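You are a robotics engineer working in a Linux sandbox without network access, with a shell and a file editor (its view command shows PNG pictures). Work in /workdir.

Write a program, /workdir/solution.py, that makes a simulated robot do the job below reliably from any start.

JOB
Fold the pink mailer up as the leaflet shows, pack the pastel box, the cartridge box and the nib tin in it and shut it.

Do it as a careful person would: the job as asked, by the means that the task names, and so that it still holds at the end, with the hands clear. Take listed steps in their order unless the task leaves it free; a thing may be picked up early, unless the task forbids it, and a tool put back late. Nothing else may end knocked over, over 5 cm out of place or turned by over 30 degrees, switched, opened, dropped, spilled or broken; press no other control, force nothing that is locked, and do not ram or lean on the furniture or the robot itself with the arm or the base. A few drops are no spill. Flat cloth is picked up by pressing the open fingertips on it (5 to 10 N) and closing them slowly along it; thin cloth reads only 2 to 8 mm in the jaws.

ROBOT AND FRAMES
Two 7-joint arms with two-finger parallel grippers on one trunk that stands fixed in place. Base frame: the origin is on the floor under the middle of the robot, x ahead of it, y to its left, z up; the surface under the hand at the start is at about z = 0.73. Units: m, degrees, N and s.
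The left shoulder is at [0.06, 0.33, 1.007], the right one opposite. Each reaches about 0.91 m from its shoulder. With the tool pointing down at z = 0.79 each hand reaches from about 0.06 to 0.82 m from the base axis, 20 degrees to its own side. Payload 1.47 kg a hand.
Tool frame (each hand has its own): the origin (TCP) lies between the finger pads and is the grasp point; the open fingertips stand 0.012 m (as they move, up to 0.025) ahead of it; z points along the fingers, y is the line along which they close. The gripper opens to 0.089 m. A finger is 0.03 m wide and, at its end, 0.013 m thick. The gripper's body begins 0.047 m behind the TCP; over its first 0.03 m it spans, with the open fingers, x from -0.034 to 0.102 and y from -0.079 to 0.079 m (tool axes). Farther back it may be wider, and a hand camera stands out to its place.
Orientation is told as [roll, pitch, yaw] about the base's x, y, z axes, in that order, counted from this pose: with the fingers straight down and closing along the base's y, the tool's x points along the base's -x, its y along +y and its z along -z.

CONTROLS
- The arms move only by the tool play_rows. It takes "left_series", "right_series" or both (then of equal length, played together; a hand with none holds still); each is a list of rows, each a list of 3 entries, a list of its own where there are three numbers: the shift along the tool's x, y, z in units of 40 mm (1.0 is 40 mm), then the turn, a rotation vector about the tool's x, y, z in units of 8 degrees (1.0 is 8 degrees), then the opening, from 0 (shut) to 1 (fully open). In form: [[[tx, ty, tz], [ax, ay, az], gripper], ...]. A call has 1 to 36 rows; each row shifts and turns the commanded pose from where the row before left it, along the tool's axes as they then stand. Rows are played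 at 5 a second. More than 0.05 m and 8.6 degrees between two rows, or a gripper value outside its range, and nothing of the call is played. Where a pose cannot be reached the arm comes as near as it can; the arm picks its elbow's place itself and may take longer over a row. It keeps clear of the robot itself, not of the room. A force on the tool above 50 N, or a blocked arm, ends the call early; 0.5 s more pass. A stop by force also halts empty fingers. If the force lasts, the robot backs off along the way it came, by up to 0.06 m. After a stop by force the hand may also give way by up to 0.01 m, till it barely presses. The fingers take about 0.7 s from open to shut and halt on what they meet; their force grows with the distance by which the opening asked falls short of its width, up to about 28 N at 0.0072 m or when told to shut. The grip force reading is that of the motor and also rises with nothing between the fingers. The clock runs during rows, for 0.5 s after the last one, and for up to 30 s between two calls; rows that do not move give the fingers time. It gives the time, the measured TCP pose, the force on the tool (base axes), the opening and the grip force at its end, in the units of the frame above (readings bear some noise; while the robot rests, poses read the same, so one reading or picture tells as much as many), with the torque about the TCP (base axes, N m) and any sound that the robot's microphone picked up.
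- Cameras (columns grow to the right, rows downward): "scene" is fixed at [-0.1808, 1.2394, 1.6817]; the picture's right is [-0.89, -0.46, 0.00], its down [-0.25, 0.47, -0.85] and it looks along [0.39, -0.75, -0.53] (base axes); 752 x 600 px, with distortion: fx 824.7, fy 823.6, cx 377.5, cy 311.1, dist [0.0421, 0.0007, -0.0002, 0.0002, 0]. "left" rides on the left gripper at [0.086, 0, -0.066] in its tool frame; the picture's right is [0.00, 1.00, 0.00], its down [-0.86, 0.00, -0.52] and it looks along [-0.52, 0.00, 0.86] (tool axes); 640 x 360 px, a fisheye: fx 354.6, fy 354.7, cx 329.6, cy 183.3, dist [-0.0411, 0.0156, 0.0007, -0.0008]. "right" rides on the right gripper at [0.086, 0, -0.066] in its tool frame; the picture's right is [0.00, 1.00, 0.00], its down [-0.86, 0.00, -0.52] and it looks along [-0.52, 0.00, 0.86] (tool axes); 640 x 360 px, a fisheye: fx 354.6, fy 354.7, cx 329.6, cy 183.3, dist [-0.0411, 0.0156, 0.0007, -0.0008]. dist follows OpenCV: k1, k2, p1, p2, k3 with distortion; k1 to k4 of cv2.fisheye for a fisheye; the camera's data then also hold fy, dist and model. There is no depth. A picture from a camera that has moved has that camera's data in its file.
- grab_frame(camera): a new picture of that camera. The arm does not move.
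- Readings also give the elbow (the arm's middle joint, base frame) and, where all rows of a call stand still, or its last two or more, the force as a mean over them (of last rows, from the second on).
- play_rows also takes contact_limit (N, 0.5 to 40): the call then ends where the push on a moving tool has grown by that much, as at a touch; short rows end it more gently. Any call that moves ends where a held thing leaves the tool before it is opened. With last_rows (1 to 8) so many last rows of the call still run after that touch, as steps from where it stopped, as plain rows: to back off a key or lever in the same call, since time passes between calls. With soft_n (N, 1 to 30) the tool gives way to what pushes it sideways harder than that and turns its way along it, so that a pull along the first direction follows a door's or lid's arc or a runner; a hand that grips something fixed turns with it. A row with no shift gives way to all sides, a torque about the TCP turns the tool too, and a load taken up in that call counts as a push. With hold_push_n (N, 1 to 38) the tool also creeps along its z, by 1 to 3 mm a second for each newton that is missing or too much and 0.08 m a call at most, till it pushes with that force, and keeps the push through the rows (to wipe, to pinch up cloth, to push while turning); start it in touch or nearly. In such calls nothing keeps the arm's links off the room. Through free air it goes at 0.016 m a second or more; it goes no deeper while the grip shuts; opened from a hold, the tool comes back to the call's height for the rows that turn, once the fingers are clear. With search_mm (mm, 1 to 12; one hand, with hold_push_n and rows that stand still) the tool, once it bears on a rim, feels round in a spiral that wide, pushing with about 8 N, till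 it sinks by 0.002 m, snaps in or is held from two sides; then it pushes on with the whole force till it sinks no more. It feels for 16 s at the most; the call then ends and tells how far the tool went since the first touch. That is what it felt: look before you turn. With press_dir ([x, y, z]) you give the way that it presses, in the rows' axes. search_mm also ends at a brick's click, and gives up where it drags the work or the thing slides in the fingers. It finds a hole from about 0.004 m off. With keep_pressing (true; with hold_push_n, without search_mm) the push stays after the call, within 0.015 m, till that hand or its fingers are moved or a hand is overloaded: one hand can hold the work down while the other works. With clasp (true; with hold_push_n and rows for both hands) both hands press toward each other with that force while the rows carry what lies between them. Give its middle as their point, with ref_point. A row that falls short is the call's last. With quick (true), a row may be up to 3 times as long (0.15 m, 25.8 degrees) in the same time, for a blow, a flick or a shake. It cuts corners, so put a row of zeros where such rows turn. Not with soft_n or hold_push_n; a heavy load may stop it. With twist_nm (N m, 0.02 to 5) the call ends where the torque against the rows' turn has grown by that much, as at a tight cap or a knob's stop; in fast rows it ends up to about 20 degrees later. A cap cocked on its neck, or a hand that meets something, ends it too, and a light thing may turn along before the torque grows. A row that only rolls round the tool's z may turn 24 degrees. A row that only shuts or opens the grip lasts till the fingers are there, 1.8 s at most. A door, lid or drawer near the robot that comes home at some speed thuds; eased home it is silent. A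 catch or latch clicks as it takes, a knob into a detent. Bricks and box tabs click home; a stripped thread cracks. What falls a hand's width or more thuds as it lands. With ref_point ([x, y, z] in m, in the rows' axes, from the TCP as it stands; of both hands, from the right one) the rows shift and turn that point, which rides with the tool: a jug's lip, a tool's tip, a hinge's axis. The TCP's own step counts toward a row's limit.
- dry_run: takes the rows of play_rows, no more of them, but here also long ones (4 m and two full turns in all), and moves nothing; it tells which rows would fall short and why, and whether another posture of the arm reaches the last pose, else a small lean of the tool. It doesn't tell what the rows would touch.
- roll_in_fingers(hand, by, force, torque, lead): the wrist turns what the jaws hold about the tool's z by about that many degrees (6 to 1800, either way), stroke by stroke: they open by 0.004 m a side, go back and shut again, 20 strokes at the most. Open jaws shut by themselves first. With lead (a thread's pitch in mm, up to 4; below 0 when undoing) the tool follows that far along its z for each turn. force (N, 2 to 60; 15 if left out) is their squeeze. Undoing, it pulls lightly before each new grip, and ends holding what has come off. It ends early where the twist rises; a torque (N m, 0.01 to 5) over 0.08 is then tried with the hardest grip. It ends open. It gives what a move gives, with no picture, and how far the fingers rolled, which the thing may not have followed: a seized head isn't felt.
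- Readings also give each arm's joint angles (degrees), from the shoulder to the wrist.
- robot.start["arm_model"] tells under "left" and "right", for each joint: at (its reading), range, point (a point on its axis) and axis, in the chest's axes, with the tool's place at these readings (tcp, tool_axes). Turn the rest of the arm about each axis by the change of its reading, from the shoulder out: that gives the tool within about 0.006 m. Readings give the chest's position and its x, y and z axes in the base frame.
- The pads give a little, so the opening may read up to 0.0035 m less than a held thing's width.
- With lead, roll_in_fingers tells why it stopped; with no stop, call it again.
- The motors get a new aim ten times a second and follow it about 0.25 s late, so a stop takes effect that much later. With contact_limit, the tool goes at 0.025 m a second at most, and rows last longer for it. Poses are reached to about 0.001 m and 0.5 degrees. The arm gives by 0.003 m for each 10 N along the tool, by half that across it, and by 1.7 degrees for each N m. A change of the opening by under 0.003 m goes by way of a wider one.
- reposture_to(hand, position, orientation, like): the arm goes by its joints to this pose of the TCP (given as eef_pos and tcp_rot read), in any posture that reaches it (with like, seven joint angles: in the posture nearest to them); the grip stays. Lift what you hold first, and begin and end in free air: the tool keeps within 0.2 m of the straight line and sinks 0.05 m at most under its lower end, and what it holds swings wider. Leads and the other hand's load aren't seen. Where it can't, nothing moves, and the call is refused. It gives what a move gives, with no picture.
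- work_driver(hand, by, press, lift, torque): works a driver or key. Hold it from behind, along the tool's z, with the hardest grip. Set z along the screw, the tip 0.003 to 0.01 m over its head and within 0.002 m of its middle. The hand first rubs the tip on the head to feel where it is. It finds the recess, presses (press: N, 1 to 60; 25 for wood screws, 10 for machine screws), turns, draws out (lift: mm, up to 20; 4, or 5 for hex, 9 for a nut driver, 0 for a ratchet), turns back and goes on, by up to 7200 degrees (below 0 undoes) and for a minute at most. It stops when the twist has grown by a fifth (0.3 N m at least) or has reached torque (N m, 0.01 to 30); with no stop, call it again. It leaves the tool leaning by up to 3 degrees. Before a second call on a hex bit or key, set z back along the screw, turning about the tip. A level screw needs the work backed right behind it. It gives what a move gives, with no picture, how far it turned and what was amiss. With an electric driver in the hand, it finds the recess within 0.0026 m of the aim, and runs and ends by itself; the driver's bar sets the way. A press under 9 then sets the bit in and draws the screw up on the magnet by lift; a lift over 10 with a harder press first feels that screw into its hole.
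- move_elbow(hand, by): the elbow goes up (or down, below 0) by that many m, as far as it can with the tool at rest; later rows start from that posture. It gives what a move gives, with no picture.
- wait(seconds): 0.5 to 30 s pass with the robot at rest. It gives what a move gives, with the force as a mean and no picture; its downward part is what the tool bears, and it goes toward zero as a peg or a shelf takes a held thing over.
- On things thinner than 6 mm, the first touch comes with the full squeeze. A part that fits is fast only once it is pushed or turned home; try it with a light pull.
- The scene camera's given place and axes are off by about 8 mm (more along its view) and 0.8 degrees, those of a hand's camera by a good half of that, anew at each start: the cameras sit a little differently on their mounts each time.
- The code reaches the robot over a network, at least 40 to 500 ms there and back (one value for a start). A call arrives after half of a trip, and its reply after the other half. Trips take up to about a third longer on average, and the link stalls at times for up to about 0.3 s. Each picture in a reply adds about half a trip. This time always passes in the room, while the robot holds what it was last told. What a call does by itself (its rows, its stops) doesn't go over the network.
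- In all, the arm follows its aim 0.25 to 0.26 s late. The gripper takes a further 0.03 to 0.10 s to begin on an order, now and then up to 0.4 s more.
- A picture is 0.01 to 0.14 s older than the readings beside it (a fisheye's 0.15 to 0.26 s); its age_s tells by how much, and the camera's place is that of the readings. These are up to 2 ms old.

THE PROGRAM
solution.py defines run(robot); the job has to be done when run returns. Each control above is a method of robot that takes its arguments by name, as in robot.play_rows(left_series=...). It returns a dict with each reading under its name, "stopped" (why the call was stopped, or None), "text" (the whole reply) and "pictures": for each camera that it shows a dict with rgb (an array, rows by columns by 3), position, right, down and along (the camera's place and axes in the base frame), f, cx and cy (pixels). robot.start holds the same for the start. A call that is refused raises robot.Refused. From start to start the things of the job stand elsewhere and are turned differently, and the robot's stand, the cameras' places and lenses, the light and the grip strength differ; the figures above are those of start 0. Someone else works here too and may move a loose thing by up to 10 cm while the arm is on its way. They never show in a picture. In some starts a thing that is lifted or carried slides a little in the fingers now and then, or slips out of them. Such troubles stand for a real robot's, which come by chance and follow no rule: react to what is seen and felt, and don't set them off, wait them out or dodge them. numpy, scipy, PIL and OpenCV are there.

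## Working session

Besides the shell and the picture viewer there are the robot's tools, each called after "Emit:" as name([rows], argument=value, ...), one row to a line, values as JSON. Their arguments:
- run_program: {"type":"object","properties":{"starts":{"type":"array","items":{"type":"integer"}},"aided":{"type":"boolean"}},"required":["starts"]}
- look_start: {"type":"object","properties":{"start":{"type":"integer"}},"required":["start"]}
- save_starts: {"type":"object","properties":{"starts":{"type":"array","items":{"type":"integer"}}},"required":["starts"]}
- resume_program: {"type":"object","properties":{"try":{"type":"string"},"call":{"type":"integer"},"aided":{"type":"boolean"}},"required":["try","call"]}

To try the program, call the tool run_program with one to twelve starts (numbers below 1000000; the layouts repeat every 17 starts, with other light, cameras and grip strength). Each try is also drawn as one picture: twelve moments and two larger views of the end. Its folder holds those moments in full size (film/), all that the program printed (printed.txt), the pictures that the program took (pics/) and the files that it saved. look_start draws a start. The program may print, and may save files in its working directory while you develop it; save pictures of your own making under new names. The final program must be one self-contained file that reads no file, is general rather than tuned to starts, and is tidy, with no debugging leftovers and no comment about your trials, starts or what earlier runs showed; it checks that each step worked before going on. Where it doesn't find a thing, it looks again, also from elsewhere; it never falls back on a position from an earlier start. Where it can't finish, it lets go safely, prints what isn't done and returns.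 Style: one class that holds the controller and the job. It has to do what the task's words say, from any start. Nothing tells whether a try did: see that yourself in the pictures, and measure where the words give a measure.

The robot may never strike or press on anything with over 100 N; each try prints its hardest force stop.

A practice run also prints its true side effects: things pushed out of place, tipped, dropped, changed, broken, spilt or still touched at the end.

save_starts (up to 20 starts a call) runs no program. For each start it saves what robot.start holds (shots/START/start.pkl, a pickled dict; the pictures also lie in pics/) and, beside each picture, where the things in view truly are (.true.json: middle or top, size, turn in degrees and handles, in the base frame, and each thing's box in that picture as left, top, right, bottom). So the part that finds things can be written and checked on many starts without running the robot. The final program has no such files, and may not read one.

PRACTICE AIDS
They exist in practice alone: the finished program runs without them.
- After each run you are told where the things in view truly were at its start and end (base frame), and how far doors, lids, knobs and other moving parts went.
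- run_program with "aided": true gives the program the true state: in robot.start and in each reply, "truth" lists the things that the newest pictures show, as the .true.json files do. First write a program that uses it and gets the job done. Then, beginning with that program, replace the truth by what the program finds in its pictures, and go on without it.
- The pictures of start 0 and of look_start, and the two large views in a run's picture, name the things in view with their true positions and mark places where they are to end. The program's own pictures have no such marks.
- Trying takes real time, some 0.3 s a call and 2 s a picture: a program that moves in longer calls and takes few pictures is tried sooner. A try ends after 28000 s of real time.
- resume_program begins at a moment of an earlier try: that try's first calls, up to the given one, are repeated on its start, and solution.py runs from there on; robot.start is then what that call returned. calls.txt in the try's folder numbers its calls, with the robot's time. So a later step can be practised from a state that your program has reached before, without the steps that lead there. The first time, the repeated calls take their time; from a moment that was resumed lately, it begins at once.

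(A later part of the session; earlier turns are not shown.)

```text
truly, at the start (base frame, m): pink mailer middle [0.56, -0.286, 0.731], turned -166.0 degrees; pastel box middle [0.414, -0.02, 0.739], turned -45.0 degrees; pink mailer inside top [0.561, -0.29, 0.733], turned -166.0 degrees; cartridge box middle [0.725, 0.02, 0.738], turned -134.0 degrees; nib tin middle [0.526, 0.037, 0.738], turned -84.0 degrees; teal art marker cap middle [0.52, 0.189, 0.74], turned 82.0 degrees; yellow art marker cap middle [0.429, 0.185, 0.74], turned 102.0 degrees; orange art marker cap middle [0.536, 0.241, 0.74], turned 89.0 degrees; blue art marker cap middle [0.407, 0.236, 0.74], turned 102.0 degrees; pink mailer right wall top middle [0.418, -0.321, 0.731], turned to -0.0 degrees (shut 90.0, open 0.0); pink mailer right inner wall middle [0.389, -0.328, 0.731], turned to -0.0 degrees (shut 90.0, open 0.0); pink mailer right outer wall middle [0.448, -0.314, 0.731], turned to -0.0 degrees (shut 90.0, open 0.0); pink mailer right back ear middle [0.475, -0.384, 0.731], turned to 0.0 degrees (shut 90.0, open 0.0); purple art marker cap middle [0.53, 0.292, 0.74], turned 98.0 degrees; pink mailer right front ear middle [0.439, -0.238, 0.731], turned to -0.0 degrees (shut 90.0, open 0.0); red art marker cap middle [0.417, 0.297, 0.74], turned 87.0 degrees
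truly, at the end (base frame, m): pink mailer middle [0.491, -0.079, 0.731], turned -89.0 degrees; pastel box middle [0.489, -0.083, 0.742], turned 0.0 degrees; pink mailer inside top [0.495, -0.079, 0.733], turned -89.0 degrees; cartridge box middle [0.483, -0.129, 0.741], turned 0.0 degrees; nib tin middle [0.483, -0.034, 0.741], turned 180.0 degrees; pink mailer lid middle [0.492, -0.079, 0.784], turned to 92.1 degrees (shut 90.0, open 0.0); pink mailer left wall top middle [0.49, 0.006, 0.787], turned to 86.3 degrees (shut 90.0, open 0.0); pink mailer front wall middle [0.442, -0.08, 0.759], turned to 89.9 degrees (shut 90.0, open 0.0); pink mailer tuck flap middle [0.445, -0.08, 0.758], turned to 87.3 degrees (shut 90.0, open 0.0); pink mailer left lid wing middle [0.492, -0.003, 0.764], turned to 93.6 degrees (shut 90.0, open 0.0); pink mailer left front ear middle [0.462, 0.006, 0.758], turned to 89.4 degrees (shut 90.0, open 0.0); pink mailer left inner wall middle [0.49, 0.002, 0.76], turned to 93.0 degrees (shut 90.0, open 0.0); pink mailer left outer wall middle [0.49, 0.009, 0.759], turned to 89.5 degrees (shut 90.0, open 0.0); pink mailer right wall top middle [0.492, -0.164, 0.787], turned to 84.1 degrees (shut 90.0, open 0.0); pink mailer back wall middle [0.54, -0.079, 0.759], turned to 90.7 degrees (shut 90.0, open 0.0); pink mailer right lid wing middle [0.494, -0.155, 0.764], turned to 94.3 degrees (shut 90.0, open 0.0)
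truly, parts that move: pink mailer right wall top turns from 90 (shut) to 0 (open) degrees: -0 at the start, -0 to 87.9 on the way, 84.1 at the end; pink mailer right inner wall turns from 90 (shut) to 0 (open) degrees: -0 at the start, -0 to 124.2 on the way, 95.1 at the end; pink mailer right outer wall turns from 90 (shut) to 0 (open) degrees: -0 at the start, -0 to 90.6 on the way, 89.5 at the end; pink mailer right back ear turns from 90 (shut) to 0 (open) degrees: 0 at the start, -39.1 to 145.6 on the way, 89.4 at the end; pink mailer right front ear turns from 90 (shut) to 0 (open) degrees: -0 at the start, -27.9 to 171.1 on the way, 89.4 at the end; pink mailer right lid wing turns from 90 (shut) to 0 (open) degrees: 0 at the start, 0 to 172 on the way, 94.3 at the end; pink mailer back wall turns from 90 (shut) to 0 (open) degrees: -0 at the start, -0 to 92.8 on the way, 90.7 at the end; pink mailer front wall turns from 90 (shut) to 0 (open) degrees: 0 at the start, 0 to 146.8 on the way, 89.9 at the end
The mailer is folded, packed and shut.

start 371: the program ran to its end; ended at 882 s after 357 calls; force stops 0; side effects: none; picture: runs/165_start371/film.png
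truly, at the start (base frame, m): pink mailer middle [0.468, -0.264, 0.731], turned -63.0 degrees; pastel box middle [0.477, 0.057, 0.739], turned -98.0 degrees; pink mailer inside top [0.471, -0.262, 0.733], turned -63.0 degrees; cartridge box middle [0.57, -0.007, 0.738], turned 43.0 degrees; nib tin middle [0.672, -0.024, 0.738], turned -162.0 degrees; pink mailer right front ear middle [0.449, -0.393, 0.731], turned to -0.0 degrees (shut 90.0, open 0.0); pink mailer right wall top middle [0.534, -0.395, 0.731], turned to -0.0 degrees (shut 90.0, open 0.0); pink mailer right inner wall middle [0.548, -0.422, 0.731], turned to -0.0 degrees (shut 90.0, open 0.0); pink mailer right outer wall middle [0.52, -0.367, 0.731], turned to -0.0 degrees (shut 90.0, open 0.0); album spacer middle [0.47, -0.545, 0.747], turned -90.0 degrees; album spacer middle [0.514, -0.545, 0.747], turned -90.0 degrees; album spacer middle [0.426, -0.545, 0.747], turned -90.0 degrees; spacer rest middle [0.448, -0.545, 0.738], turned 0.0 degrees; album spacer middle [0.382, -0.545, 0.747], turned -90.0 degrees; pink mailer right back ear middle [0.583, -0.325, 0.731], turned to 0.0 degrees (shut 90.0, open 0.0); pink mailer front wall middle [0.4, -0.298, 0.731], turned to 0.0 degrees (shut 90.0, open 0.0)
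truly, at the end (base frame, m): pink mailer middle [0.497, -0.074, 0.731], turned -92.0 degrees; pastel box middle [0.494, -0.075, 0.742], turned 177.0 degrees; pink mailer inside top [0.501, -0.074, 0.733], turned -92.0 degrees; cartridge box middle [0.486, -0.121, 0.741], turned -2.0 degrees; nib tin middle [0.487, -0.029, 0.741], turned 177.0 degrees; pink mailer lid middle [0.497, -0.074, 0.784], turned to 91.4 degrees (shut 90.0, open 0.0); pink mailer left wall top middle [0.5, 0.011, 0.787], turned to 77.0 degrees (shut 90.0, open 0.0); pink mailer front wall middle [0.448, -0.072, 0.759], turned to 89.1 degrees (shut 90.0, open 0.0); pink mailer tuck flap middle [0.451, -0.072, 0.758], turned to 88.1 degrees (shut 90.0, open 0.0); pink mailer left lid wing middle [0.501, 0.002, 0.764], turned to 93.7 degrees (shut 90.0, open 0.0); pink mailer left inner wall middle [0.5, 0.007, 0.761], turned to 102.1 degrees (shut 90.0, open 0.0); pink mailer left front ear middle [0.472, 0.012, 0.758], turned to 89.4 degrees (shut 90.0, open 0.0); pink mailer left outer wall middle [0.5, 0.014, 0.759], turned to 89.6 degrees (shut 90.0, open 0.0); pink mailer right wall top middle [0.494, -0.159, 0.787], turned to 80.2 degrees (shut 90.0, open 0.0); pink mailer back wall middle [0.545, -0.076, 0.759], turned to 91.4 degrees (shut 90.0, open 0.0); pink mailer right lid wing middle [0.495, -0.15, 0.764], turned to 94.1 degrees (shut 90.0, open 0.0)
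truly, parts that move: pink mailer right front ear turns from 90 (shut) to 0 (open) degrees: -0 at the start, -33.4 to 171.6 on the way, 89.4 at the end; pink mailer right wall top turns from 90 (shut) to 0 (open) degrees: -0 at the start, -0 to 82.9 on the way, 80.2 at the end; pink mailer right inner wall turns from 90 (shut) to 0 (open) degrees: -0 at the start, -0 to 123.9 on the way, 98.9 at the end; pink mailer right outer wall turns from 90 (shut) to 0 (open) degrees: -0 at the start, -0 to 90.5 on the way, 89.6 at the end; pink mailer right back ear turns from 90 (shut) to 0 (open) degrees: 0 at the start, -39.4 to 147.1 on the way, 89.4 at the end; pink mailer front wall turns from 90 (shut) to 0 (open) degrees: 0 at the start, -0.1 to 148 on the way, 89.1 at the end; pink mailer left front ear turns from 90 (shut) to 0 (open) degrees: -0 at the start, -33.4 to 172 on the way, 89.4 at the end; pink mailer left outer wall turns from 90 (shut) to 0 (open) degrees: -0 at the start, -14.1 to 90.6 on the way, 89.6 at the end
The mailer is folded, packed and shut.

start 372: the program ran to its end; ended at 927 s after 370 calls; force stops 0; side effects: none; picture: runs/165_start372/film.png
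truly, at the start (base frame, m): pink mailer middle [0.474, -0.134, 0.731], turned -18.0 degrees; pastel box middle [0.407, 0.253, 0.739], turned 125.0 degrees; pink mailer inside top [0.475, -0.13, 0.733], turned -18.0 degrees; cartridge box middle [0.408, 0.164, 0.738], turned -15.0 degrees; nib tin middle [0.527, 0.145, 0.738], turned -148.0 degrees; teal art marker cap middle [0.52, 0.339, 0.74], turned 82.0 degrees; yellow art marker cap middle [0.428, 0.336, 0.74], turned 102.0 degrees; pink mailer tuck flap middle [0.542, 0.078, 0.731], turned to -0.0 degrees (shut 90.0, open 0.0); pink mailer left lid wing middle [0.428, 0.04, 0.731], turned to 0.0 degrees (shut 90.0, open 0.0); orange art marker cap middle [0.536, 0.391, 0.74], turned 89.0 degrees; pink mailer front wall middle [0.451, -0.206, 0.731], turned to 0.0 degrees (shut 90.0, open 0.0); blue art marker cap middle [0.407, 0.386, 0.74], turned 102.0 degrees; pink mailer lid middle [0.52, 0.01, 0.731], turned to -0.0 degrees (shut 90.0, open 0.0); pink mailer left front ear middle [0.35, -0.173, 0.731], turned to -0.0 degrees (shut 90.0, open 0.0); pink mailer left outer wall middle [0.364, -0.098, 0.731], turned to -0.0 degrees (shut 90.0, open 0.0); pink mailer back wall middle [0.497, -0.061, 0.731], turned to -0.0 degrees (shut 90.0, open 0.0)
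truly, at the end (base frame, m): pink mailer middle [0.491, -0.021, 0.731], turned -89.0 degrees; pastel box middle [0.489, -0.024, 0.742], turned 0.0 degrees; pink mailer inside top [0.495, -0.021, 0.733], turned -89.0 degrees; cartridge box middle [0.482, -0.07, 0.741], turned 1.0 degrees; nib tin middle [0.479, 0.021, 0.741], turned -180.0 degrees; pink mailer lid middle [0.492, -0.021, 0.784], turned to 91.4 degrees (shut 90.0, open 0.0); pink mailer left wall top middle [0.49, 0.064, 0.787], turned to 78.4 degrees (shut 90.0, open 0.0); pink mailer front wall middle [0.442, -0.022, 0.759], turned to 89.1 degrees (shut 90.0, open 0.0); pink mailer tuck flap middle [0.445, -0.022, 0.758], turned to 88.1 degrees (shut 90.0, open 0.0); pink mailer left lid wing middle [0.491, 0.055, 0.764], turned to 93.4 degrees (shut 90.0, open 0.0); pink mailer left inner wall middle [0.49, 0.061, 0.761], turned to 100.7 degrees (shut 90.0, open 0.0); pink mailer left front ear middle [0.461, 0.064, 0.758], turned to 89.4 degrees (shut 90.0, open 0.0); pink mailer left outer wall middle [0.49, 0.068, 0.759], turned to 89.6 degrees (shut 90.0, open 0.0); pink mailer right wall top middle [0.493, -0.106, 0.787], turned to 80.3 degrees (shut 90.0, open 0.0); pink mailer back wall middle [0.54, -0.02, 0.759], turned to 91.4 degrees (shut 90.0, open 0.0); pink mailer right lid wing middle [0.494, -0.096, 0.764], turned to 93.8 degrees (shut 90.0, open 0.0)
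truly, parts that move: pink mailer tuck flap turns from 90 (shut) to 0 (open) degrees: -0 at the start, -0 to 116.4 on the way, 88.1 at the end; pink mailer left lid wing turns from 90 (shut) to 0 (open) degrees: 0 at the start, -0.2 to 172 on the way, 93.4 at the end; pink mailer front wall turns from 90 (shut) to 0 (open) degrees: 0 at the start, 0 to 146.9 on the way, 89.1 at the end; pink mailer lid turns from 90 (shut) to 0 (open) degrees: -0 at the start, -4 to 91.4 on the way, 91.4 at the end; pink mailer left front ear turns from 90 (shut) to 0 (open) degrees: -0 at the start, -28 to 171.2 on the way, 89.4 at the end; pink mailer left outer wall turns from 90 (shut) to 0 (open) degrees: -0 at the start, -9.1 to 90.5 on the way, 89.6 at the end; pink mailer back wall turns from 90 (shut) to 0 (open) degrees: -0 at the start, -0.1 to 92.8 on the way, 91.4 at the end; pink mailer left wall top turns from 90 (shut) to 0 (open) degrees: -0 at the start, -0.3 to 81.5 on the way, 78.4 at the end
The mailer is folded, packed and shut.

start 373: the program ran to its end; ended at 1520 s after 595 calls; force stops 4, the hardest at 50 N; side effects: binding leaflet was pushed out of place; picture: runs/165_start373/film.png
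truly, at the start (base frame, m): pink mailer middle [0.555, -0.184, 0.732], turned 45.0 degrees; pastel box middle [0.329, 0.118, 0.739], turned 135.0 degrees; pink mailer inside top [0.552, -0.181, 0.734], turned 45.0 degrees; cartridge box middle [0.324, -0.17, 0.738], turned 38.0 degrees; nib tin middle [0.509, 0.168, 0.738], turned 154.0 degrees; pink mailer left outer wall middle [0.473, -0.266, 0.733], turned to -0.0 degrees (shut 90.0, open 0.0); pink mailer left wall top middle [0.451, -0.288, 0.733], turned to -0.1 degrees (shut 90.0, open 0.0); pink mailer left front ear middle [0.534, -0.312, 0.734], turned to -0.1 degrees (shut 90.0, open 0.0); pink mailer left back ear middle [0.427, -0.207, 0.732], turned to 0.4 degrees (shut 90.0, open 0.0); pink mailer left inner wall middle [0.43, -0.31, 0.733], turned to 0.2 degrees (shut 90.0, open 0.0); pink mailer front wall middle [0.609, -0.237, 0.734], turned to -0.1 degrees (shut 90.0, open 0.0); pink mailer back wall middle [0.5, -0.13, 0.732], turned to 0.9 degrees (shut 90.0, open 0.0); pink mailer left lid wing middle [0.379, -0.146, 0.732], turned to 0.6 degrees (shut 90.0, open 0.0); pink mailer lid middle [0.447, -0.077, 0.732], turned to 0.3 degrees (shut 90.0, open 0.0); pink mailer right outer wall middle [0.636, -0.101, 0.732], turned to 0.1 degrees (shut 90.0, open 0.0); pink mailer right front ear middle [0.682, -0.161, 0.733], turned to 0.0 degrees (shut 90.0, open 0.0)
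truly, at the end (base frame, m): pink mailer middle [0.533, -0.078, 0.731], turned -83.0 degrees; pastel box middle [0.53, 0.346, 0.739], turned 90.0 degrees; pink mailer inside top [0.537, -0.077, 0.733], turned -83.0 degrees; cartridge box middle [0.638, 0.215, 0.738], turned -90.0 degrees; nib tin middle [0.539, 0.256, 0.738], turned 90.0 degrees; pink mailer left front ear middle [0.485, 0.005, 0.763], turned to 80.7 degrees (shut 90.0, open 0.0); pink mailer left inner wall middle [0.515, 0.062, 0.776], turned to 58.0 degrees (shut 90.0, open 0.0); pink mailer left back ear middle [0.566, 0.021, 0.764], turned to 64.9 degrees (shut 90.0, open 0.0); pink mailer front wall middle [0.476, -0.085, 0.757], turned to 72.0 degrees (shut 90.0, open 0.0); pink mailer left outer wall middle [0.519, 0.036, 0.738], turned to 14.5 degrees (shut 90.0, open 0.0); pink mailer left lid wing middle [0.619, 0.03, 0.821], turned to 0.2 degrees (shut 90.0, open 0.0); pink mailer left wall top middle [0.515, 0.065, 0.748], turned to 28.5 degrees (shut 90.0, open 0.0); pink mailer lid middle [0.631, -0.066, 0.821], turned to -0.3 degrees (shut 90.0, open 0.0); pink mailer back wall middle [0.595, -0.07, 0.756], turned to 60.8 degrees (shut 90.0, open 0.0); pink mailer tuck flap middle [0.666, -0.061, 0.883], turned to 0.3 degrees (shut 90.0, open 0.0); pink mailer right inner wall middle [0.545, -0.176, 0.792], turned to 70.8 degrees (shut 90.0, open 0.0)
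truly, parts that move: pink mailer left outer wall turns from 90 (shut) to 0 (open) degrees: -0 at the start, -10.5 to 90.5 on the way, 14.5 at the end; pink mailer left wall top turns from 90 (shut) to 0 (open) degrees: -0.1 at the start, -0.4 to 61.4 on the way, 28.5 at the end; pink mailer left front ear turns from 90 (shut) to 0 (open) degrees: -0.1 at the start, -38.2 to 171.4 on the way, 80.7 at the end; pink mailer left back ear turns from 90 (shut) to 0 (open) degrees: 0.4 at the start, -1 to 138.7 on the way, 64.9 at the end; pink mailer left inner wall turns from 90 (shut) to 0 (open) degrees: 0.2 at the start, 0 to 123.9 on the way, 58 at the end; pink mailer front wall turns from 90 (shut) to 0 (open) degrees: -0.1 at the start, -0.4 to 149.1 on the way, 72 at the end; pink mailer back wall turns from 90 (shut) to 0 (open) degrees: 0.9 at the start, 0 to 66.8 on the way, 60.8 at the end; pink mailer left lid wing turns from 90 (shut) to 0 (open) degrees: 0.6 at the start, -0 to 0.9 on the way, 0.2 at the end
Stopped: the right outer wall would not stay folded. Not done: the right wall, the tuck flap and wings, packing, shutting the lid.
```

```bash
cd /workdir && for d in runs/165_start*; do echo $d $(stat -c %y $d/film.png | cut -c12-19) $(ls -tr $d/pics | head -1 | xargs -I{} stat -c %y $d/pics/{} | cut -c12-19); done
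```

```text
runs/165_start362 00:00:00 00:00:00
runs/165_start363 00:00:00 00:00:00
runs/165_start364 00:00:00 00:00:00
runs/165_start365 00:00:00 00:00:00
runs/165_start366 00:00:00 00:00:00
runs/165_start367 00:00:00 00:00:00
runs/165_start368 00:00:00 00:00:00
runs/165_start369 00:00:00 00:00:00
runs/165_start370 00:00:00 00:00:00
runs/165_start371 00:00:00 00:00:00
runs/165_start372 00:00:00 00:00:00
runs/165_start373 00:00:00 00:00:00
```

View /workdir/runs/165_start373/film.png

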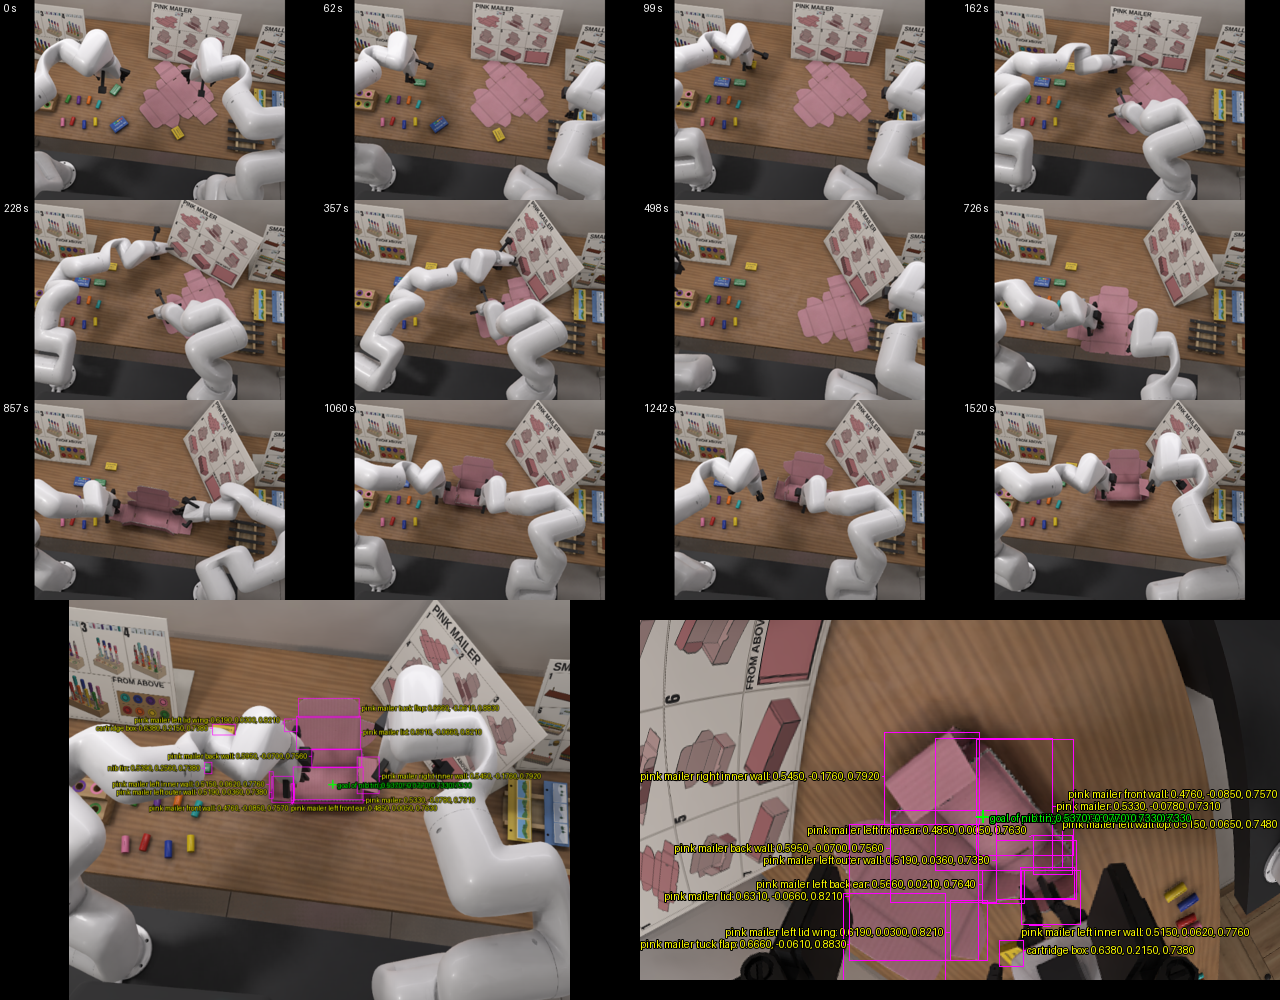

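```bash
cd /workdir && python - <<'E'
import cv2,numpy as np,glob
rows=[]
for s in (362,366,369):
    ims=[]
    for p in sorted(glob.glob(f'runs/165_start{s}/pics/*.png'))[-5:]:
        im=cv2.resize(cv2.imread(p),(400,225)); im=np.clip(im*1.3,0,255).astype('uint8')
        cv2.putText(im,f'{s} '+p.split('/')[-1],(5,18),0,.6,(0,255,255),2); ims.append(im)
    rows.append(np.hstack(ims))
cv2.imwrite('m4.png',np.vstack(rows))
E
grep -v 'self.debug' job_v23.py | diff - solution.py | head -5; grep -n "open(\|imread\|np.load\|truth" solution.py | head
```

```text
(no output)
```

View /workdir/m4.png

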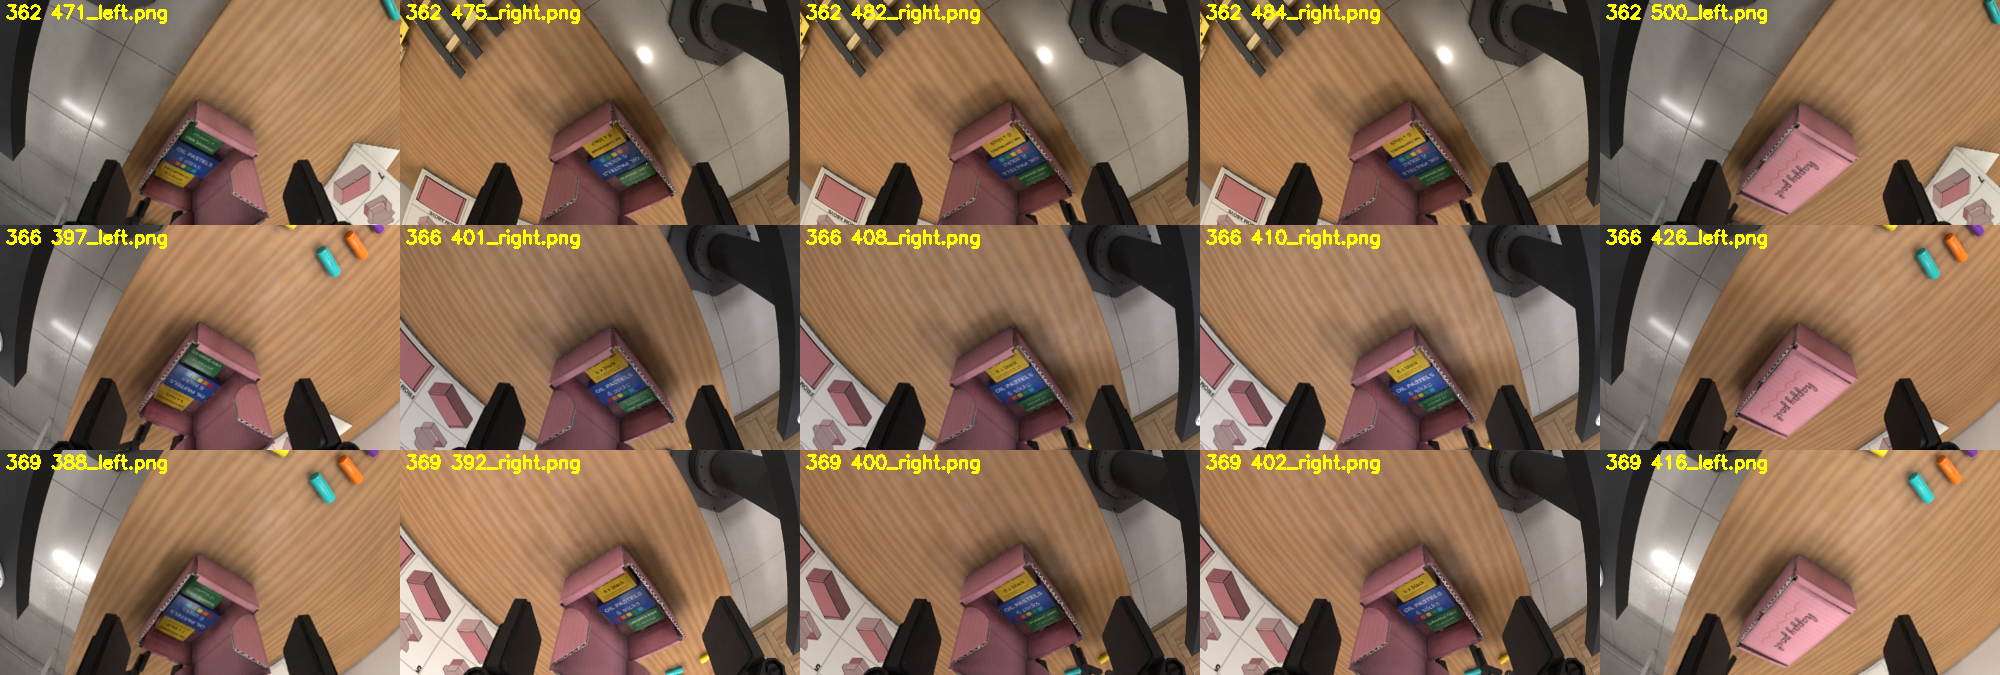

